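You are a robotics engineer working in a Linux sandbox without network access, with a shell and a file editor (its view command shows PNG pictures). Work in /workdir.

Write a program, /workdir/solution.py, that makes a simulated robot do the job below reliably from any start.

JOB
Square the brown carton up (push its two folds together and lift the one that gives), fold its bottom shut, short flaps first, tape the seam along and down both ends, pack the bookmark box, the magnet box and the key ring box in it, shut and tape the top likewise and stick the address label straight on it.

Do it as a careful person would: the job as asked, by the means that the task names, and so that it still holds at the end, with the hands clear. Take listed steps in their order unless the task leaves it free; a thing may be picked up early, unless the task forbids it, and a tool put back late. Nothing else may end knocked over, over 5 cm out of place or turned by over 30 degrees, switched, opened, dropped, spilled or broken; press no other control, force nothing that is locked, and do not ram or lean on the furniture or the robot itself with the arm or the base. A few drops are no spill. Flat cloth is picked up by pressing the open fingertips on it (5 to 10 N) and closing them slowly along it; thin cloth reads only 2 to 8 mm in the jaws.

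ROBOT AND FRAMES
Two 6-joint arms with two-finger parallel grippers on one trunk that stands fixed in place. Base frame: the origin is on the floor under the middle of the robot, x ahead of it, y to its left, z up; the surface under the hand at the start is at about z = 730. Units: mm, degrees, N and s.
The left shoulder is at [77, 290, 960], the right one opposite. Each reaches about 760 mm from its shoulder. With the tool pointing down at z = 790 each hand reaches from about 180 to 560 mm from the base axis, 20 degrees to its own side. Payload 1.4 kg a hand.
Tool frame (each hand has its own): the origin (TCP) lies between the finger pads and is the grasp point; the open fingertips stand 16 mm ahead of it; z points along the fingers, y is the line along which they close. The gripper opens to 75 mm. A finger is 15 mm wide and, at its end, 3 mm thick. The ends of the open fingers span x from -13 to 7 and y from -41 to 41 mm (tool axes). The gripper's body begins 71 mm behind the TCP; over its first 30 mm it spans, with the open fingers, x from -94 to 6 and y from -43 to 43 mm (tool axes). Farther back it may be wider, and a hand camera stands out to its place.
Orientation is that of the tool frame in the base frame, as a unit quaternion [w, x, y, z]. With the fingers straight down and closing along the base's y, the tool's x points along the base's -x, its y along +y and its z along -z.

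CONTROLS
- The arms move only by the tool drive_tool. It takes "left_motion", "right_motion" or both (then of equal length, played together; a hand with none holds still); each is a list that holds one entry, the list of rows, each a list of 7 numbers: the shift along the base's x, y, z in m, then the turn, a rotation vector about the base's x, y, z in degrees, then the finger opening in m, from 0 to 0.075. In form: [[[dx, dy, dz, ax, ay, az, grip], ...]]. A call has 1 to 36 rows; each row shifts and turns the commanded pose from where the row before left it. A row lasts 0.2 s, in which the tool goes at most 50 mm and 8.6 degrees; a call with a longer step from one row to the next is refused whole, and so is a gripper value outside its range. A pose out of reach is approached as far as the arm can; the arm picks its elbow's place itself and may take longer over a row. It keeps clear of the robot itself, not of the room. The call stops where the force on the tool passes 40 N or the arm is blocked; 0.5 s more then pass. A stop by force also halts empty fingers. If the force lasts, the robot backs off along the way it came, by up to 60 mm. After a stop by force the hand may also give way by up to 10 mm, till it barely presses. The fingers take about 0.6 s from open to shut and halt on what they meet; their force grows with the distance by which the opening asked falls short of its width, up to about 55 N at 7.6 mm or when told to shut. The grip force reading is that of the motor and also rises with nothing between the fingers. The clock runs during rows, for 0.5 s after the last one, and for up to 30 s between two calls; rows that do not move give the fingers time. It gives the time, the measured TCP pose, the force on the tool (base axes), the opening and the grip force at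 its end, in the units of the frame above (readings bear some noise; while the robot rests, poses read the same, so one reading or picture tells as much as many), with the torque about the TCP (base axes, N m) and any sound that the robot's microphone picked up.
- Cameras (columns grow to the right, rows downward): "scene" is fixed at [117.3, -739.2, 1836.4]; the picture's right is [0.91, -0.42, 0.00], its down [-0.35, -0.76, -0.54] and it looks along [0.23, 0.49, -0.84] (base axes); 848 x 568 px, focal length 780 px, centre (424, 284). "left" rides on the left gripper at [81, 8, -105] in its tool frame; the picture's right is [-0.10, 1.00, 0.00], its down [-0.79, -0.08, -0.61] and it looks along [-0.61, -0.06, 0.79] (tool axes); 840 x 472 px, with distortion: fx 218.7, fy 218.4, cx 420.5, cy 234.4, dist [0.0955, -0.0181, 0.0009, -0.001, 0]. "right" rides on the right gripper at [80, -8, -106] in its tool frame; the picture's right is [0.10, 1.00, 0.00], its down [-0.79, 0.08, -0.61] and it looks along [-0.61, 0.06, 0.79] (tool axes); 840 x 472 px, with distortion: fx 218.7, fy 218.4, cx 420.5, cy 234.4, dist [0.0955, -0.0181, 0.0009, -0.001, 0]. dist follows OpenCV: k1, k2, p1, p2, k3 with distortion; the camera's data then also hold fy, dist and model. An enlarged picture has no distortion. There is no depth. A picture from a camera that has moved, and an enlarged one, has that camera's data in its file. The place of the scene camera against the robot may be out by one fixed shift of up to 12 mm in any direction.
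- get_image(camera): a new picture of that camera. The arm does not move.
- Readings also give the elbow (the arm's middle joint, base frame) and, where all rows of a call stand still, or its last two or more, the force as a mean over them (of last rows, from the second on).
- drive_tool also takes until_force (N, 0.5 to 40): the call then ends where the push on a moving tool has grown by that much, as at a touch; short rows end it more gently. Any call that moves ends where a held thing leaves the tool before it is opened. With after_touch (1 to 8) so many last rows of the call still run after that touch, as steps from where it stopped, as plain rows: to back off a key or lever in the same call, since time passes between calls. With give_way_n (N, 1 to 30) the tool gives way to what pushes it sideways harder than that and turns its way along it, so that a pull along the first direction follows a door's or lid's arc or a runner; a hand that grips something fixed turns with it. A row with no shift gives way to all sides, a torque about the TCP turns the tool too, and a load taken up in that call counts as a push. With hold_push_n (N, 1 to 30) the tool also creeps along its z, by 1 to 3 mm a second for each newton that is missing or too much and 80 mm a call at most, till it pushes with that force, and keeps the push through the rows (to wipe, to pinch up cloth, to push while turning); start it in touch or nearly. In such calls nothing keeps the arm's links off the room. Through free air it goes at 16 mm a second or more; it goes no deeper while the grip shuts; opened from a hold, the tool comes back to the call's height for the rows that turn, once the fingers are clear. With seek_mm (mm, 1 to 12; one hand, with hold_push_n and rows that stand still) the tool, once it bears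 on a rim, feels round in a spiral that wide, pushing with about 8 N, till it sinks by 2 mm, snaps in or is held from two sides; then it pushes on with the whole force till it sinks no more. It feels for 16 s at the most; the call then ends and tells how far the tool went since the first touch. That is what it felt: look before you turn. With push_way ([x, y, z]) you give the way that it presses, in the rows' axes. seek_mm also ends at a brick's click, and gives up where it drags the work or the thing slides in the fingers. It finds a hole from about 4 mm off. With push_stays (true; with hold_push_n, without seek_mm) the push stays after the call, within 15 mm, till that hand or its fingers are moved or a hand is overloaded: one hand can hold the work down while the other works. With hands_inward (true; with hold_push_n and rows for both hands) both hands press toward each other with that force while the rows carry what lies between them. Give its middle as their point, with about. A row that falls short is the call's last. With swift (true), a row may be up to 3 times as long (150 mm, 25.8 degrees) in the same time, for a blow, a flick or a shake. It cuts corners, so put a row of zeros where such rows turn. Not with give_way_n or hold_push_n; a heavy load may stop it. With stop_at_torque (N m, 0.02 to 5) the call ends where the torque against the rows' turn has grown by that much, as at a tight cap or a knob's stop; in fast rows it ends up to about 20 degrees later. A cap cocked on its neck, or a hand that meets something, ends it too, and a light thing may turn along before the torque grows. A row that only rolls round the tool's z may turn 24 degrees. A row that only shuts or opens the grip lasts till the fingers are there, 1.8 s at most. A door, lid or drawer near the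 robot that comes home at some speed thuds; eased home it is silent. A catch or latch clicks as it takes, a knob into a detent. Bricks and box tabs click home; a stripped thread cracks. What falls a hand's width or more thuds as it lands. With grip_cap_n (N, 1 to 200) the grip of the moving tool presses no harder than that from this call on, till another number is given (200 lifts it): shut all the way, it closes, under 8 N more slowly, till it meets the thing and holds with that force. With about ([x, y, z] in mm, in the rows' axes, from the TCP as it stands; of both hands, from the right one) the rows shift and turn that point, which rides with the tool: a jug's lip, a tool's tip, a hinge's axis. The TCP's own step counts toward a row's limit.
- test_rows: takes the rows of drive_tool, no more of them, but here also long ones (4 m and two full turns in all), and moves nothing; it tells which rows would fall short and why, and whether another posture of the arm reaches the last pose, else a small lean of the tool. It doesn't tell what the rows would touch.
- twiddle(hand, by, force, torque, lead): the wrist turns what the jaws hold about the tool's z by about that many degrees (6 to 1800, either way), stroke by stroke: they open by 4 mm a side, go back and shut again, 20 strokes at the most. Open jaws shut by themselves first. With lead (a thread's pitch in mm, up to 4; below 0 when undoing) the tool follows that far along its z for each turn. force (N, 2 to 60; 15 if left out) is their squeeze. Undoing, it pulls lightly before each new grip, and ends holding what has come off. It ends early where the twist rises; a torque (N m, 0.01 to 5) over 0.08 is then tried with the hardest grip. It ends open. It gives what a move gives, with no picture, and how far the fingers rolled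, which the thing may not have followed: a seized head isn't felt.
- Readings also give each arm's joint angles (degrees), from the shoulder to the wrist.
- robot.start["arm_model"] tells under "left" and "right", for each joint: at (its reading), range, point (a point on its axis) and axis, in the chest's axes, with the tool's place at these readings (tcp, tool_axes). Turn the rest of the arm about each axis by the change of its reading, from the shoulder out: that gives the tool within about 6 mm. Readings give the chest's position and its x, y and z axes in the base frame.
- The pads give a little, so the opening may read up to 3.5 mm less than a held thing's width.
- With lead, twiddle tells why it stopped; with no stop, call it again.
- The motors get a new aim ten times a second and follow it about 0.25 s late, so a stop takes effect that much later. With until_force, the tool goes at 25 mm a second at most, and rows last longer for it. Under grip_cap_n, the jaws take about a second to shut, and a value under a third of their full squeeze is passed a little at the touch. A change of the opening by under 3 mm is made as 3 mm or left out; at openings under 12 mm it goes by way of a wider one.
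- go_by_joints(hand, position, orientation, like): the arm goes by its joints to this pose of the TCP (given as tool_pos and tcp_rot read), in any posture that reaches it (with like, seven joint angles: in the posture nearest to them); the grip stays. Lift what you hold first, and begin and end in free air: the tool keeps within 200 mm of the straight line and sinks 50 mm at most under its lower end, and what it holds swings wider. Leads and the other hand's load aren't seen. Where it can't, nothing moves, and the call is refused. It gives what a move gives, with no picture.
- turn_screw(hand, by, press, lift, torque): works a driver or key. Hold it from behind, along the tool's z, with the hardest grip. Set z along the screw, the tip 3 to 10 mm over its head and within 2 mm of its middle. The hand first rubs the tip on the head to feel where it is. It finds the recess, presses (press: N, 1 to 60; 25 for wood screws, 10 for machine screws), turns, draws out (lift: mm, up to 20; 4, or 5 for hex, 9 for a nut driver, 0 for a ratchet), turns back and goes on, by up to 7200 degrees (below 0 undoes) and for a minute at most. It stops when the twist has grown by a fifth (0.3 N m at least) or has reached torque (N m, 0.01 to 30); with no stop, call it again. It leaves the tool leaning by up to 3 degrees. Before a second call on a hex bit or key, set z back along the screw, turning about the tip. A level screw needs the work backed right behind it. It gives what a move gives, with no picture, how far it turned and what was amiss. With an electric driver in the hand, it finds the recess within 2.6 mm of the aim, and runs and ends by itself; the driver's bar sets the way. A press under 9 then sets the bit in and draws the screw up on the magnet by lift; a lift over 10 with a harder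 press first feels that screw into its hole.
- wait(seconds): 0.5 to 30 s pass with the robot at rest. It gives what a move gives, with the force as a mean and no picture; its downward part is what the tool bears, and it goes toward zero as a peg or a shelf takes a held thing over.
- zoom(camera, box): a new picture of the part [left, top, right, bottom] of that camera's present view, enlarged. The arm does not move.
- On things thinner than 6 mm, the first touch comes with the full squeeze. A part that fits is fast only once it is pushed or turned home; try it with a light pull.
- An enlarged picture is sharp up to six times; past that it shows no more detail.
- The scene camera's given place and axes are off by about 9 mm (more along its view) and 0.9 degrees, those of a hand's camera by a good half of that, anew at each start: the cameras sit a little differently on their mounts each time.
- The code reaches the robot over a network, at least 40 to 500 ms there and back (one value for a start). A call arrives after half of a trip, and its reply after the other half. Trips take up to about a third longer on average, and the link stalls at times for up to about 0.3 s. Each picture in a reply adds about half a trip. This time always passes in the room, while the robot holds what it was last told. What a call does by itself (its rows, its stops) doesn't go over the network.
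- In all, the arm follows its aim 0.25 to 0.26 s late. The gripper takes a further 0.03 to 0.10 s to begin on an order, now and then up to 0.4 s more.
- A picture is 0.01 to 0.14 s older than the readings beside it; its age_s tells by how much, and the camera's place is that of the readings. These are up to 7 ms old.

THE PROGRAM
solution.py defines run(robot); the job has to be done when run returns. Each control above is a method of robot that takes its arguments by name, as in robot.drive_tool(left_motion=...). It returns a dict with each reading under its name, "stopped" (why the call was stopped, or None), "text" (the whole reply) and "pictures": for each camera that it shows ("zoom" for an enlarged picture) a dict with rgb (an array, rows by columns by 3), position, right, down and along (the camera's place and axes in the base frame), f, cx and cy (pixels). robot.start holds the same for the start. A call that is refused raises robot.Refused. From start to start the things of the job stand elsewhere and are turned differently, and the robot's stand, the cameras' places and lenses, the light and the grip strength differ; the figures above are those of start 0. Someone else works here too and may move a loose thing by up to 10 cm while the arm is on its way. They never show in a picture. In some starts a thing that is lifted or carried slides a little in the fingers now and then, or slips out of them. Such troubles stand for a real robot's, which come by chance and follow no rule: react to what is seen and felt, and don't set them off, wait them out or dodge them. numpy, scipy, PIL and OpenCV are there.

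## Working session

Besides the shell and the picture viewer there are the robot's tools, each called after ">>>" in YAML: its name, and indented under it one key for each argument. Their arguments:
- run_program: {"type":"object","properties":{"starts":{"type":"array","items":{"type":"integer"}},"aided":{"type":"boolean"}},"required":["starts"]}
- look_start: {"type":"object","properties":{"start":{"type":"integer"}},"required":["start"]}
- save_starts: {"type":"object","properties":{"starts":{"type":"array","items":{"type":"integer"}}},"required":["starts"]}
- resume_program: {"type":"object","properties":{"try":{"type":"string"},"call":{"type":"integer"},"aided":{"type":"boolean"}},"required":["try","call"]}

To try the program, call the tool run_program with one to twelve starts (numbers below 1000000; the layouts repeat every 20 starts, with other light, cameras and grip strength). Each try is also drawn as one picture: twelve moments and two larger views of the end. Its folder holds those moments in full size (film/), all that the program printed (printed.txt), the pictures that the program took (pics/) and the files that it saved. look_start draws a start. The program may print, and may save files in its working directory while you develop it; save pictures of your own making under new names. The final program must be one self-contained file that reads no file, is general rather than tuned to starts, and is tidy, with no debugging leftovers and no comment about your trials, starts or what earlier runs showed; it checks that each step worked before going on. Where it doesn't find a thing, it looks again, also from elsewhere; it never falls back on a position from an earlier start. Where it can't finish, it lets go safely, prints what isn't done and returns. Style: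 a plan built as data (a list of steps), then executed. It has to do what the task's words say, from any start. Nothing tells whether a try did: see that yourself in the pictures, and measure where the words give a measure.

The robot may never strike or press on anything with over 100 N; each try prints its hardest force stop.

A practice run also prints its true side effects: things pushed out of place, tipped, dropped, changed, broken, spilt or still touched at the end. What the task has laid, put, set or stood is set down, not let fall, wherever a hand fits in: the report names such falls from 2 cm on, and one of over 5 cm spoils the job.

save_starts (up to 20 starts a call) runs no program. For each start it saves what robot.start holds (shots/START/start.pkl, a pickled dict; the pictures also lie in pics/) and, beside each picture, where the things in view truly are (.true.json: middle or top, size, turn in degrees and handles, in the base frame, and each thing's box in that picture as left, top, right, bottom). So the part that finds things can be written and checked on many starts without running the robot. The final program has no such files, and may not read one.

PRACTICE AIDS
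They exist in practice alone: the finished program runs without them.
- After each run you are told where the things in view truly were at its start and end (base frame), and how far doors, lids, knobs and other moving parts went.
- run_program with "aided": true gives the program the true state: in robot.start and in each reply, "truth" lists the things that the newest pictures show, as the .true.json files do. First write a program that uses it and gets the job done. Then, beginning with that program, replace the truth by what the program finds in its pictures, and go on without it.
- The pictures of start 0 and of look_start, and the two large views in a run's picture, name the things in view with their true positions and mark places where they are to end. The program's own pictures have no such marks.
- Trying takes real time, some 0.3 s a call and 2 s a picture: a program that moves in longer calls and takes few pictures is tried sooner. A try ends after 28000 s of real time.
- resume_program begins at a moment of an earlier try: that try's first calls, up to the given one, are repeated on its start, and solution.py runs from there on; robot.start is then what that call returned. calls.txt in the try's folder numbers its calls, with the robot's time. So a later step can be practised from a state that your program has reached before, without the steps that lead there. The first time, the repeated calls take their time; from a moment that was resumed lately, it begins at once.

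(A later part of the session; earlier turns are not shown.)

```bash
cd /workdir/fin; cat h_open.py
```

```text
# ---------------------------------------------------------------- opening the flat carton and standing it up

LOOSE_SHEAR = 8.5  # from here on, pushing the folds together opens the carton
OPEN_SHEAR = 62  # about where a squared carton comes to rest
DRAG_FORCE = 8


def carton_ease(job, moments, places, floor):
    """The margin of some work on the carton, which meanwhile takes up these places."""
    least = job.rig.ease(moments, [CARTON], floor)
    for place in places:
        if least > floor:
            least = min(least, job.space(place, CARTON, overhang=25))
    return least


def between(a, b, count):
    """Places on the way from one place of a thing to another, which is the last."""
    return [b.placed(a.centre + (b.centre - a.centre) * share, a.yaw + wrap(b.yaw - a.yaw) * share)
            for share in np.arange(1, count + 1) / count]


def swung(shear):
    """How far the lying carton's right fold has come from where it lay flat."""
    c, s = cos_sin(shear)
    return vec(0, 160 * (1 - c), 160 * s)


def best_tilt(job, moments, floor=-math.inf, tilts=(0, 12, 24, 36), enough=20):
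    """How far a hand is best tilted forward for some moments on the carton, and the margin."""
    return best(tilts, lambda tilt, low: job.rig.ease(moments(tilt), [CARTON], max(low, floor)), enough)


def layer_hold(carton, tilt):
    """The fingertips before the open end, from where they go in to hold the lower layer down."""
    turn = rz(carton.yaw)
    return tip_at(carton.left_fold() + turn @ (-144, -125, 0), turn @ ry(-tilt) @ leaning(-90))


def hold_moments(carton, tilt):
    return [{LEFT: layer_hold(carton, tilt).moved(rz(carton.yaw) @ shift)} for shift in ((0, 0, 5), (0, 0, 50), (20, 0, 8))]


def hold_tilt(job, carton, floor=-math.inf):
    tilt, margin = best_tilt(job, partial(hold_moments, carton), floor, (27, 21, 15, 9), 6)
    return tilt, min(margin, tilt - 5)


def fold_lift(carton, tilt):
    turn = rz(carton.yaw)
    return tip_at(carton.left_fold() + turn @ (-42, -397, 0), turn @ rx(22) @ leaning(0, tilt))


def lift_moments(carton, tilt):
    return [{RIGHT: fold_lift(carton, tilt).moved(shift)} for shift in ((0, 0, 12), (0, -12, 60), (0, 50, 95))]


def fold_stop(carton, tilt):
    turn = rz(carton.yaw)
    return tip_at(carton.left_fold() + turn @ (-0.4 * tilt, 10, 0), turn @ rx(-30) @ leaning(0, tilt))


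def stop_moments(carton, tilt):
    return [{LEFT: fold_stop(carton, tilt).moved(shift)} for shift in ((0, 0, 0), (0, 25, 15), (0, 0, 70))]


def fold_push(carton, tilt, shear, shift=(0, 0, 0), press=0.0):
    """The right fold between the fingertips: the upper one lies on top, the lower one pushes."""
    c, s = cos_sin(max(shear, 50))
    place = vec(0, -382 + 20 + 16.7 * c / s, 6) + swung(shear) + shift
    turn = rz(carton.yaw)
    return tip_at(carton.left_fold() + turn @ place, turn @ rx(40) @ leaning(0, tilt), 26.0, TIP + (0, 13, 0)).pushing(-press * UP)


def push_moments(carton, tilt):
    return [{RIGHT: fold_push(carton, tilt, shear, shift)} for shear, shift in ((10, (0, -30, 5)), (122, (0, 0, 0)), (OPEN_SHEAR, (0, -30, 60)))]


def opening_ease(job, carton, stand, floor):
    """The margin for opening the carton where it lies, and for raising it from there to where it is to stand."""
    tips = [layer_hold(carton, 0).point, fold_stop(carton, 0).point]
    least = min(-2 * job.things["table"].overhang(tips) - 10, job.space(carton, CARTON))
    if least > floor:
        least = min(least, hold_tilt(job, carton, floor)[1])
    for moments in (lift_moments, stop_moments, push_moments):
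        if least > floor:
            least = min(least, best_tilt(job, partial(moments, carton), floor)[1])
    if least > floor:
        ways = raisings(carton.sheared(OPEN_SHEAR), stand, few=True)
        least = min(least, best(ways, lambda way, low: raising_ease(job, way, max(low, floor)), least)[1])
    return least


def drag_tip(carton, hand, depth, tilt, inward):
    point = (carton.at(depth, 80 * SIDE[hand], 52.7) if carton.upright
             else at_height(carton.at(0, 115 * SIDE[hand], depth), TABLE_Z + 7))
    return tip_at(point, leaning(-inward * SIDE[hand], tilt))


def drag(job, target):
    """Slides the flat or the shut carton over the table under two fingertips."""
    rig = job.rig

    def score(hand, touch, floor):
        moments = [{hand: drag_tip(place, hand, *touch).up(up)} for place in (job.carton, target) for up in (5, 50)]
        return rig.ease(moments, [CARTON], floor)

    def tips(place, up=0):
        return {hand: drag_tip(place, hand, *touches[hand]).up(up) for hand in HANDS}

    options = nearest_first(both_ways(45, 2), (15, 0, 30, 40, -12), (10, 45, 80))
    touches = {hand: choose(options, partial(score, hand), "slide the carton", enough=15) for hand in HANDS}
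    job.approach(CARTON, tips(job.carton, 50))
    rig.move(tips(job.carton, 30))
    rig.settle(*HANDS)
    level = {hand: rig.feel_down(hand, 45, 5).point[2] for hand in HANDS}

    def pressed(place):
        return {hand: aim.up(level[hand] - aim.point[2]).pushing(-DRAG_FORCE * UP) for hand, aim in tips(place).items()}

    rig.move(*map(pressed, [job.carton, *(slide_way(job, target) or [target])]), speed=10)
    for _ in range(2):
        for hand in HANDS:
            rig[hand].correct(0.9, UP)
        rig.move(pressed(target))
    for hand in HANDS:
        rig[hand].trim = np.zeros(6)
    job.carton = target if target.upright else target.sheared(FLAT_SHEAR)
    rig.move(tips(target), tips(target, 50))
    if not job.glance(CARTON, HANDS, spans={"x": 21, "y": 21}):
        job.find(CARTON, RIGHT)


def slide_way(job, target):
    """Places on a free way for the carton, or None."""
    tight = min(6, *(job.space(place, CARTON, overhang=90) - 2 for place in (job.carton, target)))
    for back in (0, 25, 50):
        middle = between(job.carton, target, 2)[0].varied("x", -back)
        way = between(job.carton, middle, 3) + between(middle, target, 3)
        if all(job.space(place, CARTON, overhang=90) > tight for place in way):
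            return way
    return None


def lay_ready(job):
    """Slides the flat carton to where both hands can open it, unless it lies there."""
    stand = next(standing_places(job, OPEN_SHEAR))

    def score(place, floor):
        least = opening_ease(job, place, stand, max(floor, -5))
        return least if least <= max(floor, -5) or slide_way(job, place) else -5

    for _ in range(3):
        margin = opening_ease(job, job.carton, stand, -5)
        if margin > (8 if job.carton.shear < LOOSE_SHEAR else -2):
            return
        spots = nearest_first(both_ways(8, 10), both_ways(20, 5), both_ways(4, 3))
        target = choose((job.carton.placed(vec(420 + x, -170 + y, 0), yaw) for x, y, yaw in spots), score,
                        "open the carton", enough=18, least=-2)
        if margin > max(-2, opening_ease(job, target, stand, -5) - 4):
            return
        drag(job, target)


def prise(job):
    """Loosens the flat carton's creases by lifting its right fold a little."""
    rig = job.rig
    tilts = hold_tilt(job, job.carton)[0], best_tilt(job, partial(lift_moments, job.carton))[0]

    def above(height):
        return {LEFT: layer_hold(job.carton, tilts[0]).up(height), RIGHT: fold_lift(job.carton, tilts[1]).up(height)}

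    job.approach(CARTON, above(50), ["shear"])
    turn = rz(job.carton.yaw)
    rig.move(above(15))
    rig.settle(*HANDS)
    lifter = rig.feel_down(RIGHT, 30).up(2)
    rig.move({RIGHT: lifter})
    holder = rig.feel_down(LEFT, 30)
    rig.move(*({LEFT: holder.moved(turn @ shift)} for shift in ((0, 0, 7), (22, 0, 7), (24, 0, 0))), speed=4)
    rig.move({LEFT: holder.moved(turn @ (24, 0, 2)).pushing(-14 * UP)}, speed=4)
    if rig.move({RIGHT: lifter.moved(turn @ (0, 32, 0))}, speed=3, touch=5):
        lifter = rig[RIGHT].aim
        rig.move(*({RIGHT: lifter.moved(turn @ (swung(shear) + (-3, 10, 0)))} for shear in range(0, 36, 5)), speed=6)
        rig.move(*({RIGHT: lifter.moved(turn @ (swung(shear) + (-3, 5, 0)))} for shear in range(30, 9, -5)), speed=8)
    rig.move({RIGHT: lifter.moved(turn @ (0, -15, 15))}, {RIGHT: lifter.moved(turn @ (0, -25, 60))}, speed=8)
    rig.move(*({LEFT: holder.moved(turn @ shift)} for shift in ((22, 0, 7), (-5, 0, 7), (0, 0, 50))), speed=8)
    job.carton = job.carton.sheared(9)
    if not job.glance(CARTON, HANDS, spans={"shear": 6}):
        job.find(CARTON, RIGHT, spans={"shear": 6})


def push_folds(job):
    """Pushes the two folds together, lifting the right one, and bends the carton past square."""
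    rig = job.rig
    stop_tilt, tilt = (best_tilt(job, partial(moments, job.carton))[0] for moments in (stop_moments, push_moments))
    job.approach(CARTON, {LEFT: fold_stop(job.carton, stop_tilt).up(70),
                          RIGHT: fold_push(job.carton, tilt, job.carton.shear, (0, -30, 60))}, ["shear"])
    carton, first = job.carton, max(job.carton.shear, 5)
    beside = fold_push(carton, tilt, first, (0, -30, 5))
    rig.move({LEFT: fold_stop(carton, stop_tilt).up(15), RIGHT: beside.up(15)}, {RIGHT: beside})
    rig.settle(*HANDS)
    stop = rig.feel_down(LEFT, 30)
    rig.move({LEFT: stop.pushing(-3 * UP)})
    if not rig.move({RIGHT: beside.moved(rz(carton.yaw) @ (0, 58, 0))}, speed=5, touch=6):
        raise Trouble("the carton's folds are not caught between the hands")
    carton = carton.placed(carton.centre + rz(carton.yaw) @ (0, (rig[RIGHT].aim.tcp - beside.tcp) @ rz(carton.yaw)[:, 1] - 38, 0), carton.yaw)
    fold, way = partial(fold_push, carton, tilt), []
    for shear in np.linspace(first, 88, 7):
        way.append({RIGHT: fold(shear, (0, np.interp(shear, (10, 30, 88), (13, 14, 5)), np.interp(shear, (10, 30), (4, 2))))})
        rig.move(way[-1], speed=8, loose=True)
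        if norm(rig[RIGHT].here().point - rig[RIGHT].aim.point) > 30:
            rig.move(*way[::-1], {RIGHT: beside}, speed=12, loose=True)
            raise Trouble("the carton's folds do not give")
    unloaded = rig[RIGHT].read("contact_force")[2]
    rig.move({RIGHT: fold(88, (0, 5, 0), 11)}, speed=5, loose=True)
    if rig[RIGHT].read("contact_force")[2] > unloaded + 5:
        rig.move({LEFT: stop.moved((0, 12, 5))}, speed=4)
        rig.move({LEFT: stop.moved((0, 25, 15))}, {LEFT: stop.moved((0, 25, 100))}, {LEFT: stop.moved((-20, 120, 170))})
        for shear, press in ((100, 10), (111, 8), (122, 6), (105, 8), (88, 9), (75, 8)):
            rig.move({RIGHT: fold(shear, (0, 5, 0), press)}, speed=8, loose=True)
    rig.move({RIGHT: fold(OPEN_SHEAR, (0, 0, 0), 4)}, {RIGHT: fold(OPEN_SHEAR - 6, (0, -16, 10))}, speed=8, loose=True)
    rig.move({RIGHT: fold(OPEN_SHEAR, (0, -30, 60)), LEFT: rig[LEFT].aim.up(40)}, loose=True)
    job.carton = carton.sheared(OPEN_SHEAR)


def square_up(job):
    if job.carton.shear < 40:
        for _ in range(4):
            lay_ready(job)
            if job.carton.shear >= LOOSE_SHEAR:
                break
            prise(job)
        push_folds(job)
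    job.find(CARTON, LEFT, ["shear"], {"shear": 30, "x": 28, "y": 42, "yaw": 12})
    if job.carton.shear < 40:
        raise Trouble("the carton has not opened")


# -- raising it by its upper flap

RAISING = ((0, 0, 0), (10, 0, 2), (20, 0, 5), (30, 0, 10), (45, 0, 22), (60, 0.2, 30), (75, 0.6, 30), (90, 1, 20))


def standing_places(job, shear):
    """Free places for the carton to be raised to, from where both hands can take it."""
    upright = Carton(vec(0, 0, 0), np.eye(3), shear).resting()
    for x, y in nearest_first(both_ways(20, 5), both_ways(30, 3)):
        place = upright.placed(vec(380 + x, -90 + y, 0), 35)
        if carton_ease(job, [over_shorts(place), short_pinch(place)], [place], 15) > 15:
            yield place
    raise Trouble("there is no room to stand the carton")


def raising(carton, stand, along, skew, dip, side):
    """The places of a carton that is raised onto its far end, each with the aim of the hand on its upper flap."""
    start = carton.on_flap("far", 0, 48, along)
    pin = (start - carton.centre) @ carton.rotation
    end, way = stand.at(*pin), []
    for tilt, share, lift in RAISING:
        turn = rz(carton.yaw + wrap(stand.yaw - carton.yaw, -60 * (side < 0)) * share)
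        place = replace(carton, rotation=turn @ ry(tilt - 90)).resting()
        point = at_height(start + (end - start) * tilt / 90, place.at(*pin)[2] + lift)
        way.append((replace(place, centre=point - place.rotation @ pin),
                    Aim(point, turn @ ry(max(tilt, dip)) @ sideways(skew, 0, side), 0.0)))
    return way


def raisings(carton, stand, few=False):
    pinches = itertools.product(*(((20, 35), (30, 60), (-30, -60)) if few else ((20, 28, 35, 45), (30, 60, 0), (-45, -30, -65, -15))))
    return (raising(carton, stand, along, skew, dip, 1) for dip, along, skew in pinches)


def before_flap(aim):
    return aim.back(65).up(10).gripping(62.0)


def off_flap(place, aim):
    turn = rz(place.yaw)
    return Aim(aim.tcp + 37 * UP, turn @ ry(-15) @ turn.T @ aim.rotation, 40.0)


def raising_ease(job, way, floor, hand=LEFT):
    (lying, first), last = way[0], way[-1]
    moments = [{hand: before_flap(first)}, {hand: first.gripping(50.0), "at": lying}, {hand: off_flap(*last)}]
    return carton_ease(job, moments + [{hand: aim} for _, aim in way[1:]], [place for place, _ in way[3::2]], floor)


def raise_carton(job, hand, ways):
    """Stands the lying carton on its far end; ways gives the options for a carton."""
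    rig = job.rig

    def chosen():
        return choose(ways(job.carton), lambda way, floor: raising_ease(job, way, floor, hand), "stand the carton up", enough=14)

    job.park(OTHER[hand])
    job.approach(CARTON, {hand: before_flap(chosen()[0][1])}, ["shear", "far"])
    places, aims = zip(*chosen())
    rig.move({hand: aims[0].back(55).gripping(62.0)})
    rig.settle(hand)
    rig.move({hand: aims[0].gripping(62.0)}, {hand: aims[0].gripping(45.0)}, speed=15)
    rig.grip([hand], 0.0, 7)
    rig.move(*({hand: aim} for aim in aims[1:4]), speed=9)
    rig.move(*({hand: aim} for aim in aims[4:]), speed=15, grip_cap_n=30)
    rig.move({hand: aims[-1].up(-18)}, speed=4)
    job.carton = places[-1].resting()
    rig.grip([hand], 40.0)
    rig.move({hand: off_flap(places[-1], aims[-1])}, loose=True)


def stand_up(job):
    """Stands the carton on its top flaps, so that its bottom is up."""
    if not job.carton.upright:
        stands = list(itertools.islice(standing_places(job, job.carton.shear), 4))
        raise_carton(job, LEFT, lambda carton: (way for stand in stands for way in raisings(carton, stand)))
    job.find(CARTON, RIGHT, SIDES, {"x": 21, "y": 21, "yaw": 12, "shear": 12})
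```

```bash
cd /workdir/fin; cat i_fold.py j_tape.py z_plan.py
```

```text
# ---------------------------------------------------------------- folding the flaps

def short_pinch(carton, lift=0.0, grip=0.0):
    """Both hands on the short flaps of the upright carton."""
    return {hand: Aim(carton.on_flap(hand, 0, 58, 10 * SIDE[hand]) + lift * UP, leaning(carton.yaw + carton.shear - 90, 25), grip)
            for hand in HANDS}


def over_shorts(carton):
    return {hand: replace(aim.back(50), rotation=ry(-12) @ aim.rotation) for hand, aim in short_pinch(carton, 15, 75.0).items()}


def short_push(carton, angle, lift, up=0):
    """The fingertips of both hands on the outside of the short flaps."""
    return {hand: tip_at(carton.on_flap(hand, angle, 60, -4 * SIDE[hand], lift) + up * UP,
                         rz(carton.yaw) @ ry(-12) @ leaning(-90 * SIDE[hand], 30), 40.0) for hand in HANDS}


def bent(carton, shear):
    """The carton at another shear, turned so that both hands have an easy reach."""
    return replace(carton, shear=shear).placed(carton.centre, carton.yaw - 0.6 * (shear - 90))


def folding_ease(job, carton, floor):
    moments = [over_shorts(carton), short_pinch(carton), short_push(carton, 0, 40, 45), short_push(carton, 0, 40), short_push(carton, SHORT_PEAK, 3)]
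    if carton.under < 45:
        moments.append(short_pinch(bent(carton, 140), 8))
    return carton_ease(job, moments, [carton], floor)


def folding_place(job):
    square = replace(job.carton, shear=90.0)
    spots = nearest_first(both_ways(20, 3), both_ways(25, 3), both_ways(8, 1))
    return choose((square.placed(vec(380 + x, -80 + y, 0), yaw) for x, y, yaw in spots),
                  lambda place, floor: folding_ease(job, place, floor), "fold the short flaps", enough=20)


def carry(job, target, peak=None):
    """Takes the upright carton to the target by its short flaps, on the way bending it to a peak shear."""
    rig = job.rig
    job.approach(CARTON, over_shorts(job.carton), ["shear", *SIDES])
    rig.settle(*HANDS)
    rig.move(short_pinch(job.carton, 0, 75.0), speed=15)
    rig.grip(HANDS, 0.0)
    way = [job.carton, *between(job.carton, target, 2)]
    if peak:
        way += [bent(target, shear) for shear in (90 + (peak - 90) * share for share in (0.5, 1, 0.5))] + [target]
    rig.move(*(short_pinch(place, 8) for place in way), speed=15)
    rig.move(short_pinch(target), speed=5)
    job.carton = target
    rig.grip(HANDS, 70.0)
    rig.move(over_shorts(target), loose=True)
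    if not job.glance(CARTON, HANDS, SIDES, {"shear": 18}):
        job.find(CARTON, LEFT, SIDES, {"shear": 30})


def set_square(job):
    """Sets the upright carton before the robot, bending it until it stays square."""
    peak = 138
    for _ in range(3):
        carry(job, folding_place(job), peak)
        if abs(job.carton.shear - 90) < 5:
            return
        peak = min(148, peak + 90 - job.carton.shear) if job.carton.shear < 90 else 180 - job.carton.shear - 10
    raise Trouble("the carton does not stay square")


SHORT_PEAK = 137


def fold_shorts(job):
    """Folds both short flaps in, so far that they stay nearly flat."""
    rig = job.rig
    if abs(job.carton.shear - 90) > 8:
        set_square(job)
    job.approach(CARTON, short_push(job.carton, 0, 40, 45), ["shear", *SIDES])
    carton = job.carton
    rig.settle(*HANDS)
    rig.move(short_push(carton, 0, 40), short_push(carton, 0, 20))
    rig.move(*(short_push(carton, angle, 3) for angle in (10, 22, 35)), speed=8, loose=True)
    job.carton = carton.folded(left=35, right=35)
    if not job.glance(CARTON, HANDS, ["shear", *SIDES]) or abs(job.carton.shear - 90) > 12:
        rig.move(short_push(carton, 0, 40), short_push(carton, 0, 40, 45), loose=True)
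        job.carton = carton
        raise Trouble("the carton gives way instead of its flaps")
    rig.move(*(short_push(carton, angle, 3) for angle in np.linspace(45, SHORT_PEAK, 9)), speed=8, loose=True)
    rig.move(short_push(carton, 90, 5), short_push(carton, 70, 5), short_push(carton, 70, 5, 75), speed=10, loose=True)
    job.carton = carton.folded(left=72, right=72)
    if not job.glance(CARTON, HANDS, ["shear", *SIDES]):
        job.find(CARTON, LEFT, ["shear", "far", "near"], {"left": 72, "right": 72})
    if min(map(job.carton.flap, HANDS)) < 55:
        raise Trouble("the short flaps have not stayed in")


def long_pinch(carton, side, angle, grip=0.0):
    """The left hand on the left end of a long flap; on the far one it lies low, to pass beside the near one."""
    sign, tilt = (1, 76 if carton.under < 45 else 70) if side == "far" else (-1, 58)
    return Aim(carton.on_flap(side, angle, 58, 88 * sign), carton.rotation @ ry(-sign * angle) @ leaning(-90, tilt), grip)


def far_peak(carton):
    """How far the left hand can take the far flap."""
    return 66 if carton.under < 45 else 60


def shorts_hold(carton, up=0):
    """The open right hand with a fingertip on each short flap."""
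    return tip_at(carton.at(-35 - 0.15 * max(0, up - 40), 0, 42 + up), carton.rotation @ leaning(0, 15 + max(0, up - 40) / 9), 75.0)


def far_press(carton, angle, lift):
    return tip_at(carton.on_flap("far", angle, 62, -45, lift), carton.rotation @ ry(-18) @ leaning(-90))


def near_press(carton, angle, lift, force=0.0):
    """The left hand with one fingertip on the near flap; when that is flat, the other is on the far flap."""
    c, s = cos_sin(angle)
    aim = tip_at(carton.on_flap("near", angle, 62, -72, lift) + 19 * carton.rotation[:, 0], carton.rotation @ leaning(-90, 40), 34.0)
    return aim.pushing(carton.rotation @ (force * c, 0, -force * s))


def long_moments(carton):
    peak = far_peak(carton)
    pinches = [long_pinch(carton, side, angle, 30.0).back(back) for side, angle, back in
               (("far", 0, 0), ("far", peak, 0), ("far", peak, 55), ("near", 0, 70), ("near", 68, 0), ("near", 38, 55))]
    others = [shorts_hold(carton, 125), shorts_hold(carton), far_press(carton, peak, 5).up(70), far_press(carton, 90, 2)]
    return [{LEFT: aim} for aim in pinches + [near_press(carton, 36, 20).up(45)]] + [{RIGHT: aim} for aim in others]


def pinch_long(job, side):
    rig = job.rig
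    job.approach(CARTON, {LEFT: long_pinch(job.carton, side, job.carton.flap(side), 50.0).back(70)}, SIDES)
    aim = long_pinch(job.carton, side, job.carton.flap(side), 50.0)
    rig.move({LEFT: aim.back(55)})
    rig.settle(LEFT)
    rig.move({LEFT: aim}, speed=15)
    rig.grip([LEFT], 0.0)
    if rig[LEFT].gap() < 1.5:
        raise Trouble(f"the {side} flap is not between the fingers")


def bend_long(job, carton, side, *angles):
    least = job.carton.flap(side)
    job.rig.move(*({LEFT: long_pinch(carton, side, max(angle, least))} for angle in angles), turn=5)
    job.carton = job.carton.folded(**{side: angles[-1]})


def leave_long(job, opening):
    job.rig.grip([LEFT], opening)
    job.rig.move({LEFT: job.rig[LEFT].aim.back(55)}, loose=True)


def fold_far(job, place):
    """Draws the carton to its place by the far flap, and folds that over the short flaps. The right hand holds it."""
    rig, peak = job.rig, far_peak(place)
    job.park(RIGHT)
    pinch_long(job, "far")
    rig.move(*({LEFT: long_pinch(stage, "far", job.carton.flap("far"))} for stage in between(job.carton, place, 5)), speed=12, turn=4)
    job.carton = job.carton.placed(place.centre, place.yaw)
    rig.travel({RIGHT: shorts_hold(job.carton, 125)})
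    if not job.glance(CARTON, HANDS, ["shear", *SIDES]):
        raise Trouble("the carton has not come along")
    carton = job.carton
    rig.move({RIGHT: shorts_hold(carton, 40)})
    rig.settle(RIGHT)
    rig.move({RIGHT: shorts_hold(carton)}, speed=10)
    bend_long(job, place, "far", 10, 20, 30, 42)
    rig.move({RIGHT: shorts_hold(carton, 115)}, {LEFT: long_pinch(place, "far", 54)},
             {LEFT: long_pinch(place, "far", peak), RIGHT: far_press(carton, peak, 5).up(70)}, {RIGHT: far_press(carton, peak, 5).up(10)})
    rig.move({RIGHT: far_press(carton, peak, -2)}, speed=5)
    leave_long(job, 26.0)
    rig.move({RIGHT: far_press(carton, 78, 0)}, {RIGHT: far_press(carton, 90, 2).pushing(-8 * UP)}, speed=8)
    job.carton = carton.folded(far=90, left=90, right=90)
    if rig[RIGHT].here().point[2] > carton.at(0, 0, 62)[2]:
        raise Trouble("the far flap does not go down")


def fold_near(job):
    """Folds the near flap down. The left hand takes over both long flaps."""
    rig = job.rig
    pinch_long(job, "near")
    bend_long(job, job.carton, "near", 10, 20, 30, 42, 54, 68, 54, 38)
    leave_long(job, 34.0)
    job.carton = job.carton.folded(near=25)
    job.approach(CARTON, {LEFT: near_press(job.carton, 36, 20).up(45)}, ["near"])
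    carton = job.carton
    rig.settle(LEFT)
    rig.move({LEFT: near_press(carton, 36, 15)})
    rig.move(*({LEFT: near_press(carton, angle, 2, force)} for angle, force in ((36, 0), (48, 1), (60, 2.5), (75, 4), (90, 6))),
             speed=8, loose=True)
    rig.move({LEFT: near_press(carton, 90, 5, 12), RIGHT: rig[RIGHT].aim.up(3)}, speed=4, loose=True)
    rig.move({RIGHT: rig[RIGHT].aim.up(70)})
    job.carton = carton.folded(near=90)


def fold_longs(job):
    """Folds both long flaps down where the carton can be taped, and keeps the left hand on them."""
    fold_far(job, taping_place(job))
    fold_near(job)
    job.rig.travel({RIGHT: shorts_hold(job.carton, 125).moved(job.carton.rotation @ (-20, -120, 0))})
    if not job.glance(CARTON, HANDS, ["shear", "far", "near"]) or min(job.carton.flap("far"), job.carton.flap("near")) < 78:
        raise Trouble("the long flaps are not held down")
    job.holding = True


# ---------------------------------------------------------------- taping

GUN_UPRIGHT = rz(-90) @ np.array([[0, 1, 0], [0, 0, -1], [-1, 0, 0]])
Stop = namedtuple("Stop", "along height pitch against force", defaults=(None, 0.0))
Stop.__doc__ = "A place of the gun's roller along the seam and over the top, the gun's pitch, and what it bears on."
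RIGHT_END, TOP, LEFT_END = (0, 1, 0), (0, 0, -1), (0, -1, 0)
BESIDE = Stop(-200, 30, 5)
SET_ON = [Stop(-165, -30, 5), Stop(-150, -42, 2), Stop(-135, -42, 2)]
UP_THE_END = [Stop(-128, -42, 2, RIGHT_END), *(Stop(-125, height, 2, RIGHT_END, 4.5) for height in (-42, -24, -6)),
              Stop(-124, 7, 2, RIGHT_END, 1), Stop(-120, 16, 4, RIGHT_END), Stop(-108, 15, 8, RIGHT_END)]
FIRST_HALF = [Stop(along, 11.5, 10, TOP, 7) for along in (-104, -80, -55, -30, -5, 15)]
SECOND_HALF = [Stop(along, 11.5, pitch, TOP, 7) for along, pitch in ((40, 20), (62, 30), (84, 40), (104, 48))]
DOWN_THE_END = [Stop(135, 14, 50, TOP), Stop(140, -20, 50), Stop(132, -22, 50),
                *(Stop(125, height, 50, LEFT_END, 4.5) for height in (-22, -8, -25, -42)), Stop(140, -42, 50, LEFT_END)]
TEAR_OFF = [Stop(along, -42, pitch) for along, pitch in
            ((160, 45), (175, 35), (190, 25), (200, 20), (210, 15), (220, 10), (230, 10), (240, 10))] + [Stop(240, 40, 10)]


def roller_aim(held, carton, stop):
    """The aim that brings the gun, as it lies in the hand, to a stop."""
    rotation = carton.rotation @ GUN_UPRIGHT @ rz(stop.pitch)
    gun = Gun(carton.at(0, stop.along, 52.7 + stop.height) - rotation @ GUN_ROLLER, rotation)
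    return replace(held.aim_for(gun), at=held.at(*GUN_ROLLER), push=stop.force * carton.rotation @ (stop.against or NO_PUSH))


def anchor(carton, up=0, out=0):
    """The left fingertips on the far flap, where they keep the carton from sliding."""
    return tip_at(carton.at(50 + 60 * out, -15 + 45 * out, 55.7 + up), carton.rotation @ leaning(-135, 48, -30))


def taping_ease(job, carton, floor):
    held = job.things[GUN].seen_from(working_grasp(job.things[GUN]))
    stops = (BESIDE, SET_ON[1], FIRST_HALF[0], SECOND_HALF[-1], DOWN_THE_END[0], DOWN_THE_END[-1], *TEAR_OFF[-2:])
    moments = [{RIGHT: roller_aim(held, carton, stop), "cargo": {RIGHT: held}} for stop in stops]
    moments += [{LEFT: aim} for aim in (near_press(carton, 90, 5), anchor(carton, 37, 1), anchor(carton), anchor(carton, 70))]
    return min(job.rig.ease(moments, [CARTON, GUN], floor), carton_ease(job, long_moments(carton), between(job.carton, carton, 2), floor))


def taping_place(job):
    spots = nearest_first(both_ways(15, 3), both_ways(20, 3), both_ways(5, 2))
    return choose((job.carton.placed(vec(410 + x, -100 + y, 0), 46 + yaw) for x, y, yaw in spots),
                  partial(taping_ease, job), "tape the carton", enough=16)


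def roll(job, stops):
    """Takes the gun through the stops, at each making up for what it is off, except against the carton."""
    arm = job.rig[RIGHT]
    for stop in stops:
        job.rig.move({RIGHT: roller_aim(arm.cargo, job.carton, stop)}, speed=8, turn=4)
        arm.correct(0.7, job.carton.rotation @ (stop.against or NO_PUSH))


def lay_tape(job):
    """Runs one strip up the right end, along the seam and down the left end, and tears it off."""
    rig, carton = job.rig, job.carton
    roll(job, SET_ON + UP_THE_END + FIRST_HALF)
    job.holding = False
    clear = rig[LEFT].aim.up(30)
    rig.move({LEFT: rig[LEFT].aim.up(0)}, speed=4, loose=True)
    rig.move({LEFT: clear}, {LEFT: clear.moved(carton.rotation @ (70, 20, 15))}, {LEFT: anchor(carton, 37, 1)}, loose=True)
    roll(job, SECOND_HALF)
    rig.move({LEFT: anchor(carton, 27)}, {LEFT: anchor(carton, 3)})
    rig.move({LEFT: anchor(carton).pushing(-13 * UP)}, speed=5)
    roll(job, DOWN_THE_END)
    rig.move({LEFT: anchor(carton, 70)})
    job.park(LEFT)
    roll(job, TEAR_OFF)


def tape(job):
    rig = job.rig
    if rig[RIGHT].cargo is None:
        pick_gun(job, working_grasp)
        rig.move({RIGHT: rig[RIGHT].aim.up(90)}, speed=15)
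    rig.travel({RIGHT: roller_aim(rig[RIGHT].cargo, job.carton, BESIDE)}, speed=30)
    rig.settle(RIGHT)
    job.sight_load(RIGHT, HANDS)
    lay_tape(job)


def lay_gun_down(job):
    if RIGHT in job.loads:
        put_back(job, RIGHT)
    job.find(GUN, RIGHT)


# ---------------------------------------------------------------- the plan

Step = namedtuple("Step", "words action arguments", defaults=((),))
PLAN = [
    Step("find the things", survey),
    Step("set the boxes aside", clear_boxes),
    Step("lay the tape gun ready", ready_gun),
    Step("square the carton up", square_up),
    Step("stand it bottom up", stand_up),
    Step("set it square", set_square),
    Step("fold the bottom's short flaps", fold_shorts),
    Step("fold the bottom's long flaps", fold_longs),
    Step("tape the bottom", tape),
    Step("lay the tape gun down", lay_gun_down),
    Step("set the carton sideways", set_sideways),
    Step("tip it over", tip_over),
    Step("stand it on its bottom", stand_on_bottom),
    *(Step(f"pack the {name}", pack, (name,)) for name in BOXES),
    Step("bring the carton before the robot", bring_before),
    Step("fold the top's short flaps", fold_shorts),
    Step("fold the top's long flaps", fold_longs),
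    Step("tape the top", tape),
    Step("lay the tape gun down again", lay_gun_down),
    Step("stick the label on", stick_label),
    Step("put the tape gun back", return_gun),
]
TRIES = 4


def back_off(job, hand):
    """Lets go of the carton and takes the hand away from it."""
    arm = job.rig[hand]
    here = arm.here().gripping(max(arm.gap(), min(arm.gap() + 25, 75.0) * (arm.read("finger_force") > 4)))
    ways = [[here, here.back(back), here.back(back).up(up)] for back in (50, 25, 0) for up in (50, 20, 0)]
    way = best(ways, lambda aims, floor: min(arm.solve(aim)[1] for aim in aims[1:]), 0)[0]
    try:
        job.rig.move(*({hand: aim} for aim in way), speed=12, loose=True)
    except Trouble as trouble:
        print(f"Backing off: {trouble}.")


def free_hands(job):
    """After a trouble: notes what has slipped out, sets down what has not, and looks for what fell."""
    rig = job.rig
    rig.take_reading(rig.robot.wait(seconds=1))
    for hand, load in list(job.loads.items()):
        if rig[hand].gap() < load.gap - 6:
            below = rig[hand].cargo.carried(rig[hand].here())
            job.leave(hand, load.origin.placed(below.centre, below.yaw))
            job.lost.add((load.name, hand))
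    for hand in HANDS:
        if hand not in job.loads and not (hand == LEFT and job.holding) and norm(rig[hand].aim.tcp - PARK[hand].tcp) > 20:
            back_off(job, hand)
    for hand in list(job.loads):
        put_back(job, hand)
    for name, hand in sorted(job.lost):
        job.find(name, hand)
        job.lost.remove((name, hand))


def take_stock(job):
    """After a trouble: frees the hands and looks at the carton anew."""
    free_hands(job)
    if job.gun_home is not None and not job.holding:
        job.park(LEFT)
        job.find(CARTON, RIGHT, SIDES if job.carton.upright else (), {"shear": 12})


def attempt(job, step):
    """Tries a step a few times, and tells whether it was done."""
    tries, troubled = TRIES, False
    while tries > 0:
        try:
            if troubled:
                take_stock(job)
            troubled = False
            step.action(job, *step.arguments)
            return True
        except Moved as news:
            print(f"About to {step.words}: {news}.")
            tries, troubled = tries - 0.25, bool(job.loads)
        except (Trouble, job.rig.robot.Refused) as trouble:
            print(f"Trying to {step.words}: {trouble}.")
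            tries, troubled = tries - 1, True
    return False


def give_up(job):
    job.holding, job.lost = False, set()
    try:
        free_hands(job)
        job.park(*HANDS)
    except (Trouble, job.rig.robot.Refused) as trouble:
        print(f"Letting go: {trouble}.")


def run(robot):
    job = Job(robot)
    for number, step in enumerate(PLAN):
        if not attempt(job, step):
            give_up(job)
            print("Not done: " + "; ".join(step.words for step in PLAN[number:]) + ".")
            return
    print("The carton is packed, taped shut and labelled.")
```

```bash
cd /workdir/fin; cat d_things.py l_pack.py
```

```text
# ---------------------------------------------------------------- the things

def loop(*corners):
    return list(zip(corners, corners[1:] + corners[:1]))


def rectangle(x, y, half_x, half_y, z):
    return loop(*(vec(x + i * half_x, y + j * half_y, z) for i, j in ((1, 1), (1, -1), (-1, -1), (-1, 1))))


def circle(x, y, radius, z, parts=16):
    return loop(*(vec(x, y, z) + radius * rz(360 * k / parts)[:, 0] for k in range(parts)))


def cuboid(x, y, half_x, half_y, low, high):
    foot, top = rectangle(x, y, half_x, half_y, low), rectangle(x, y, half_x, half_y, high)
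    return top + foot + [(a[0], b[0]) for a, b in zip(foot, top)]


@dataclass(frozen=True)
class Thing:
    """Something with a pose, edges to be seen and blocks to be kept clear of."""
    centre: np.ndarray
    rotation: np.ndarray
    spacing, weight, balance = 12, 0.0, (0, 0, 0)

    @property
    def yaw(self):
        return wrap(heading(self.rotation[:, 1]) - 90)

    def at(self, x, y, z):
        return self.centre + self.rotation @ (x, y, z)

    def placed(self, spot, yaw):
        return replace(self, centre=at_height(spot, self.centre[2]), rotation=rz(yaw - self.yaw) @ self.rotation)

    def seen_from(self, aim):
        """The thing in the frame of a tool."""
        return replace(self, centre=(self.centre - aim.tcp) @ aim.rotation, rotation=aim.rotation.T @ self.rotation)

    def carried(self, aim):
        """A thing given in the frame of a tool, in the base frame."""
        return replace(self, centre=aim.tcp + aim.rotation @ self.centre, rotation=aim.rotation @ self.rotation)

    def aim_for(self, target, grip=0.0):
        """For a thing given in the frame of a tool: the aim that brings it to the target's pose."""
        rotation = target.rotation @ self.rotation.T
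        return Aim(target.centre - rotation @ self.centre, rotation, grip)

    @cached_property
    def outline(self):
        """Points along all of its edges."""
        points = [np.linspace(a, b, 2 + int(norm(b - a) / 30)) for a, b in self.edges()]
        return np.vstack(points) @ self.rotation.T + self.centre

    @cached_property
    def bulk(self):
        return np.column_stack([self.outline, np.full(len(self.outline), 3)])

    def varied(self, name, amount):
            return replace(self, centre=self.centre + amount * np.eye(3)["xyz".index(name)])
        if name == "yaw":
            return replace(self, rotation=rz(amount) @ self.rotation)
        return replace(self, rotation=self.rotation @ {"roll": rx, "pitch": ry, "turn": rz}[name](amount))

    def parts(self):
        return []

    def blocks(self):
        return [Block(self.at(*part.centre), self.rotation @ part.rotation, part.half) for part in self.parts()]

    def screens(self):
        """The blocks that hide what lies behind them."""
        return self.blocks()

    def edges(self):
        return []

    def sharp(self):
        """Which of the edges can be seen as such."""
        return np.ones(len(self.edges()), bool)


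@dataclass(frozen=True)
class Unknown(Thing):
    """The space in which anything may stand before the robot has looked."""

    def parts(self):
        return [spanning((100, -900, 600), (1000, 330, 815)), spanning((-400, 330, 600), (1000, 1200, 880)),
                block(vec(490, -220, TABLE_Z) + ry(30) @ (60, 0, 150), ry(30), (60, 330, 160))]


@dataclass(frozen=True)
class Table(Thing):
    """Its origin is the near left corner of its top, beside which a higher desk ends. What is farther off gets a wide berth."""
    spacing = 30
    width = 1010

    def parts(self):
        return [spanning((0, -self.width, -40), (900, 0, 0)), spanning((-500, 10, -100), (200, 700, 30)),
                spanning((-500, 230, -100), (900, 900, 130)),
                spanning((-300, -self.width - 600, -100), (900, -self.width - 90, 130))]

    def screens(self):
        return []

    def edges(self):
        return [(vec(0, 0, 0), vec(520, 0, 0)), (vec(0, 0, 0), vec(0, -self.width, 0))]

    def desk(self):
        return self.blocks()[1]

    def level(self, point):
        """The height of the top under a point."""
        x, y, _ = (point - self.centre) @ self.rotation
        return TABLE_Z + 30 * (x < 200 and y > 10)

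    def overhang(self, points):
        """How far the outermost of the points lies beyond the near edge or a side edge."""
        local = (np.asarray(points) - self.centre) @ self.rotation
        return max(-local[:, 0].min(), local[:, 1].max(), -self.width - local[:, 1].min())


@dataclass(frozen=True)
class Plate(Thing):
    """The front of the plate on which the arms stand."""
    spacing = 20

    def edges(self):
        return [(vec(PLATE_FRONT, -380, z), vec(PLATE_FRONT, 380, z)) for z in PLATE_Z]


@dataclass(frozen=True)
class Leaflet(Thing):
    """Its origin is the middle of its lower edge."""
    spacing = 25

    def parts(self):
        return [block(ry(30) @ (5, 0, 153), ry(30), (5, 212, 155)), block(ry(30) @ (50, 0, 60), ry(30), (50, 212, 62)),
                spanning((0, -210, -20), (195, 210, 1)), spanning((60, -210, 0), (195, 210, 90))]

    def edges(self):
        return [(ry(30) @ (0, *a), ry(30) @ (0, *b)) for a, b in loop((210, 3), (210, 303), (-210, 303), (-210, 3))]


@dataclass(frozen=True)
class Label(Thing):
    def edges(self):
        return rectangle(0, 0, *LABEL_HALF, 0)


@dataclass(frozen=True)
class Feeder(Label):
    """The label feeder. Its origin is the middle of the label, which sticks out toward -x."""

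    def parts(self):
        return [spanning((-30, -60, -75), (84, 60, -3)), spanning((-57, -38, -3), (-30, 38, 0))]


@dataclass(frozen=True)
class Box(Thing):
    size: tuple = ()
    weight = 0.7

    @property
    def floor(self):
        return self.centre[2] - self.size[2] / 2

    def laid(self, table, spot, yaw):
        return Box(at_height(spot, table.level(spot) + self.size[2] / 2), rz(yaw), self.size)

    def parts(self):
        return [block((0, 0, 0), np.eye(3), vec(*self.size) / 2)]

    def edges(self):
        length, width, height = vec(*self.size) / 2
        return cuboid(0, 0, length, width, -height, height)


@dataclass(frozen=True)
class Gun(Thing):
    """The tape gun as it lies on its side, with x toward its nose."""
    spacing, weight, balance = 9, 4.6, (20, -10, 0)

    @cached_property
    def bulk(self):
        return np.column_stack([GUN_BALLS[:, :3] @ self.rotation.T + self.centre, GUN_BALLS[:, 3]])

    def parts(self):
        roll = [block(GUN_HUB, rz(turn), (52, 22, 29)) for turn in (0, 45, 90, 135)]
        return roll + [block((-88.5, -17, 0), np.eye(3), (64.5, 11, 19)), block((118, -36, 0), rz(-35), (44, 16, 29))]

    def screens(self):
        return self.blocks()[4:5]

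    def edges(self):
        return (circle(*GUN_HUB[:2], 37, 25) + circle(*GUN_HUB[:2], 53, 24)
                + cuboid(-88.5, -17, 64, 10, -17, 17) + circle(*GUN_ROLLER[:2], 11.5, 25, 6))


LABEL_HALF = (57, 38)
GUN_HUB, GUN_ROLLER = vec(41, 9.5, 0), vec(142, -51, 0)
GUN_BALLS = np.array([[*(GUN_HUB + 27 * rz(turn)[:, 0] + z * UP), 28] for turn in range(0, 360, 60) for z in (-6, 6)]
                     + [[x, y, z, 15] for x, y in ((142, -51), (125, -32), (105, -20)) for z in (-15, 15)]
                     + [[x, -17, 0, 18] for x in range(-135, -10, 25)])

FLAP = 80
FLAT_SHEAR = 3.0
SIDES = ("far", "left", "near", "right")


@dataclass(frozen=True)
class Carton(Thing):
    """The carton. Its z points to the end that is worked on, its y to the left along the seam.

    shear is the angle between its walls (90 when square). flaps holds how far the four flaps at
    that end are folded in, under the same for all those at the other end.
    """
    shear: float = 90.0
    flaps: tuple = (0.0, 0.0, 0.0, 0.0)
    under: float = 0.0
    spacing = 16

    @property
    def upright(self):
        return bool(self.rotation[2, 2] > 0.5)

    def flap(self, side):
        return self.flaps[SIDES.index(side)]

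    def folded(self, **angles):
        return replace(self, flaps=tuple(angles.get(side, angle) for side, angle in zip(SIDES, self.flaps)))

    def varied(self, name, amount):
        if name in SIDES:
            return self.folded(**{name: self.flap(name) + amount})
        if name == "shear":
            return replace(self, shear=self.shear + amount) if self.upright else self.sheared(self.shear + amount)
        return super().varied(name, amount).resting() if name == "pitch" else super().varied(name, amount)

    def resting(self):
        """The same carton, set down on the table."""
        lowest = (np.reshape(self.edges(), (-1, 3)) @ self.rotation[2]).min()
        return replace(self, centre=at_height(self.centre, TABLE_Z - lowest + 1.7 * (self.under > 45 or not self.upright)))

    def left_fold(self):
        """Of the lying carton: the middle of the fold on its left that lies on the table."""
        return at_height(self.at(0, 110 + 80 * cos_sin(self.shear)[0], 0), TABLE_Z)

    def sheared(self, shear):
        """The lying carton at another shear, with its lower wall where it is."""
        other = replace(self, shear=shear).resting()
        return replace(other, centre=other.centre + self.left_fold() - other.left_fold())

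    def turned_about(self):
        """The same carton, seen with its left and right exchanged."""
        return replace(self, rotation=self.rotation @ rz(180), flaps=self.flaps[2:] + self.flaps[:2])

    def wall(self, side):
        """A wall's middle, its outward normal, the way along it, its half length and half height."""
        c, s = cos_sin(self.shear)
        sign = 1 if side in ("far", "left") else -1
        if side in ("far", "near"):
            return sign * vec(80 * s + 1.7, -80 * c, 0), sign * vec(1, 0, 0), sign * vec(0, 1, 0), 110 + 1.7 * s, 51
        along = vec(-80 * s - 1.7, 80 * c, 0)
        return sign * vec(0, 110 + 1.7 * s, 0), sign * vec(c, s, 0), sign * unit(along), norm(along), 47

    def flap_frame(self, side, angle=None, end=1):
        """The middle of a flap's hinge, and axes: out of the flap, along the hinge, up the flap."""
        middle, out, along, _, height = self.wall(side)
        c, s = cos_sin((self.flap(side) if end > 0 else self.under) if angle is None else angle)
        up = c * end * UP - s * out
        return middle + end * height * UP, np.column_stack([np.cross(along, up), along, up])

    def on_flap(self, side, angle, reach, along=0.0, lift=0.0):
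        """A point of a flap folded by that angle: from its hinge, to its left, and off its outer face."""
        hinge, frame = self.flap_frame(side, angle)
        return self.at(*(hinge + frame @ (lift, along, reach)))

    def parts(self):
        parts = []
        for side in SIDES:
            middle, _, along, half, height = self.wall(side)
            parts.append(block(middle, np.column_stack([np.cross(along, UP), along, UP]), (1.7, half, height)))
            for end in (1, -1):
                hinge, frame = self.flap_frame(side, end=end)
                parts.append(block(hinge + frame[:, 2] * FLAP / 2, frame, (1.7, half - 3.5, FLAP / 2)))
        return parts

    def edges(self):
        edges = []
        for side in SIDES:
            middle, _, along, half, _ = self.wall(side)
            edges.append((middle + half * along - 47 * UP, middle + half * along + 47 * UP))
            for end in (1, -1):
                hinge, frame = self.flap_frame(side, end=end)
                edges += loop(*(hinge + frame @ (0, k * (half - 3.5), reach)
                                for k, reach in ((1, 0), (-1, 0), (-1, FLAP), (1, FLAP))))
        return edges

    def sharp(self):
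        sharp = []
        for side, angle in zip(SIDES, self.flaps):
            sharp.append(self.shear > 25 or side in ("left", "right"))
            for bend in (angle, self.under):
                sharp += [bend > 25, True, bend < 88 or side in ("far", "near"), True]
        return np.array(sharp)


# ---------------------------------------------------------------- packing

Berth = namedtuple("Berth", "across along end lean")
Berth.__doc__ = """A box's place on the carton's floor, the end of the carton that the fingers point to, and
their lean across it, which keeps the wrist off the far flap."""
BERTHS = {"bookmark box": Berth(-32, 0, 1, -2), "magnet box": Berth(38, -45, -1, 14), "key ring box": Berth(38, 58, 1, 14)}
CARTON_FLOOR = -47


def packing_grasp(name):
    """The box is held off its middle, so that the gripper stays in the middle of the carton."""
    berth = BERTHS[name]
    return Grasp(15, 29 - berth.along * berth.end, 0, 0, BOXES[name][0][2] - 23)


def berthed(carton, name, up=0):
    """A box in its berth; or, leaning, above it and nearer the carton's middle."""
    berth, size = BERTHS[name], BOXES[name][0]
    across, lean = berth.across * np.interp(up, (40, 100), (1, 0.5)), berth.lean * (up > 0)
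    height = CARTON_FLOOR + size[2] / 2 + size[1] / 2 * abs(cos_sin(lean)[1]) + up
    return Box(carton.at(across, berth.along, height), carton.rotation @ ry(-lean) @ rz(90 * berth.end), size)


def lies_in(carton, box):
    return bool((np.abs((box.centre - carton.centre) @ carton.rotation) < (75, 105, 35)).all())


def facing_right_hand(box):
    """The box, seen so that its x points away from the right shoulder."""
    return box.placed(box.centre, wrap(box.yaw, heading(box.centre - SHOULDER[RIGHT]), 180))


def handing_ease(job, name, box, floor):
    box = facing_right_hand(box)
    least = grasp_ease(job, RIGHT, name, box, packing_grasp(name), floor)
    return min(least, job.rig.ease([{RIGHT: box_aim(box, packing_grasp(name)).up(130)}], [name], floor))


def hand_over(job, name):
    """Has the left hand lay a box where the right hand can take it, unless it lies there."""
    if handing_ease(job, name, job.things[name], 8) > 8:
        return
    spots = nearest_first(both_ways(25, 3), both_ways(20, 3), (0, 25, 50))
    places = (job.things[name].laid(job.things["table"], vec(350 + x, y, 0), yaw) for x, y, yaw in spots)
    places = list(itertools.islice((place for place in places if job.space(place, name) > 22 and handing_ease(job, name, place, 14) > 14), 12))
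    move, margin = best_move(job, LEFT, name, [place.placed(place.centre, place.yaw + flip) for place in places for flip in (0, 180)])
    if margin < 2:
        raise Trouble(f"the {name} can't be taken where it lies")
    move_box(job, LEFT, name, *move)


def lower_into_carton(job, name):
    """Takes the box that the right hand holds down into its berth, lets go of it and comes out again."""
    rig, arm = job.rig, job.rig[RIGHT]

    def over(up, grip=0.0):
        return {RIGHT: held.aim_for(berthed(job.carton, name, up), grip)}

    held = arm.cargo
    job.approach(CARTON, over(200), SIDES)
    job.sight_load(RIGHT, [RIGHT])
    held = arm.cargo
    rig.move(over(200))
    rig.settle(RIGHT)
    if not rig.move(over(100), over(40), speed=5, touch=8):
        rig.settle(RIGHT)
        rig.move(over(3), speed=4, touch=6)
    height = arm.here().tcp[2] - over(1)[RIGHT].tcp[2]
    way_out = [up for up in (40, 100, 190) if up > height] or [200]
    if height > 36:
        rig.move(*map(over, way_out), speed=14)
        raise Trouble(f"something stopped the {name} on its way into the carton")
    job.leave(RIGHT, berthed(job.carton, name))
    opening = held.size[1] + 9
    rig.grip([RIGHT], opening)
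    rig.move(*(over(up, opening) for up in way_out), speed=14, loose=True)


def pack(job, name):
    if not lies_in(job.carton, job.things[name]):
        hand_over(job, name)
        job.park(LEFT)
        job.things[name] = facing_right_hand(job.things[name])
        pick_box(job, RIGHT, name, packing_grasp(name))
        lower_into_carton(job, name)
    if not job.glance(name, [RIGHT], ["z", "pitch"], {"x": 14, "y": 14}):
        job.find(name, RIGHT)
    if not lies_in(job.carton, job.things[name]):
        raise Trouble(f"the {name} is not in the carton")
    del job.things[name]


def bring_before(job):
    """Sets the packed carton before the robot."""
    carry(job, folding_place(job))
```

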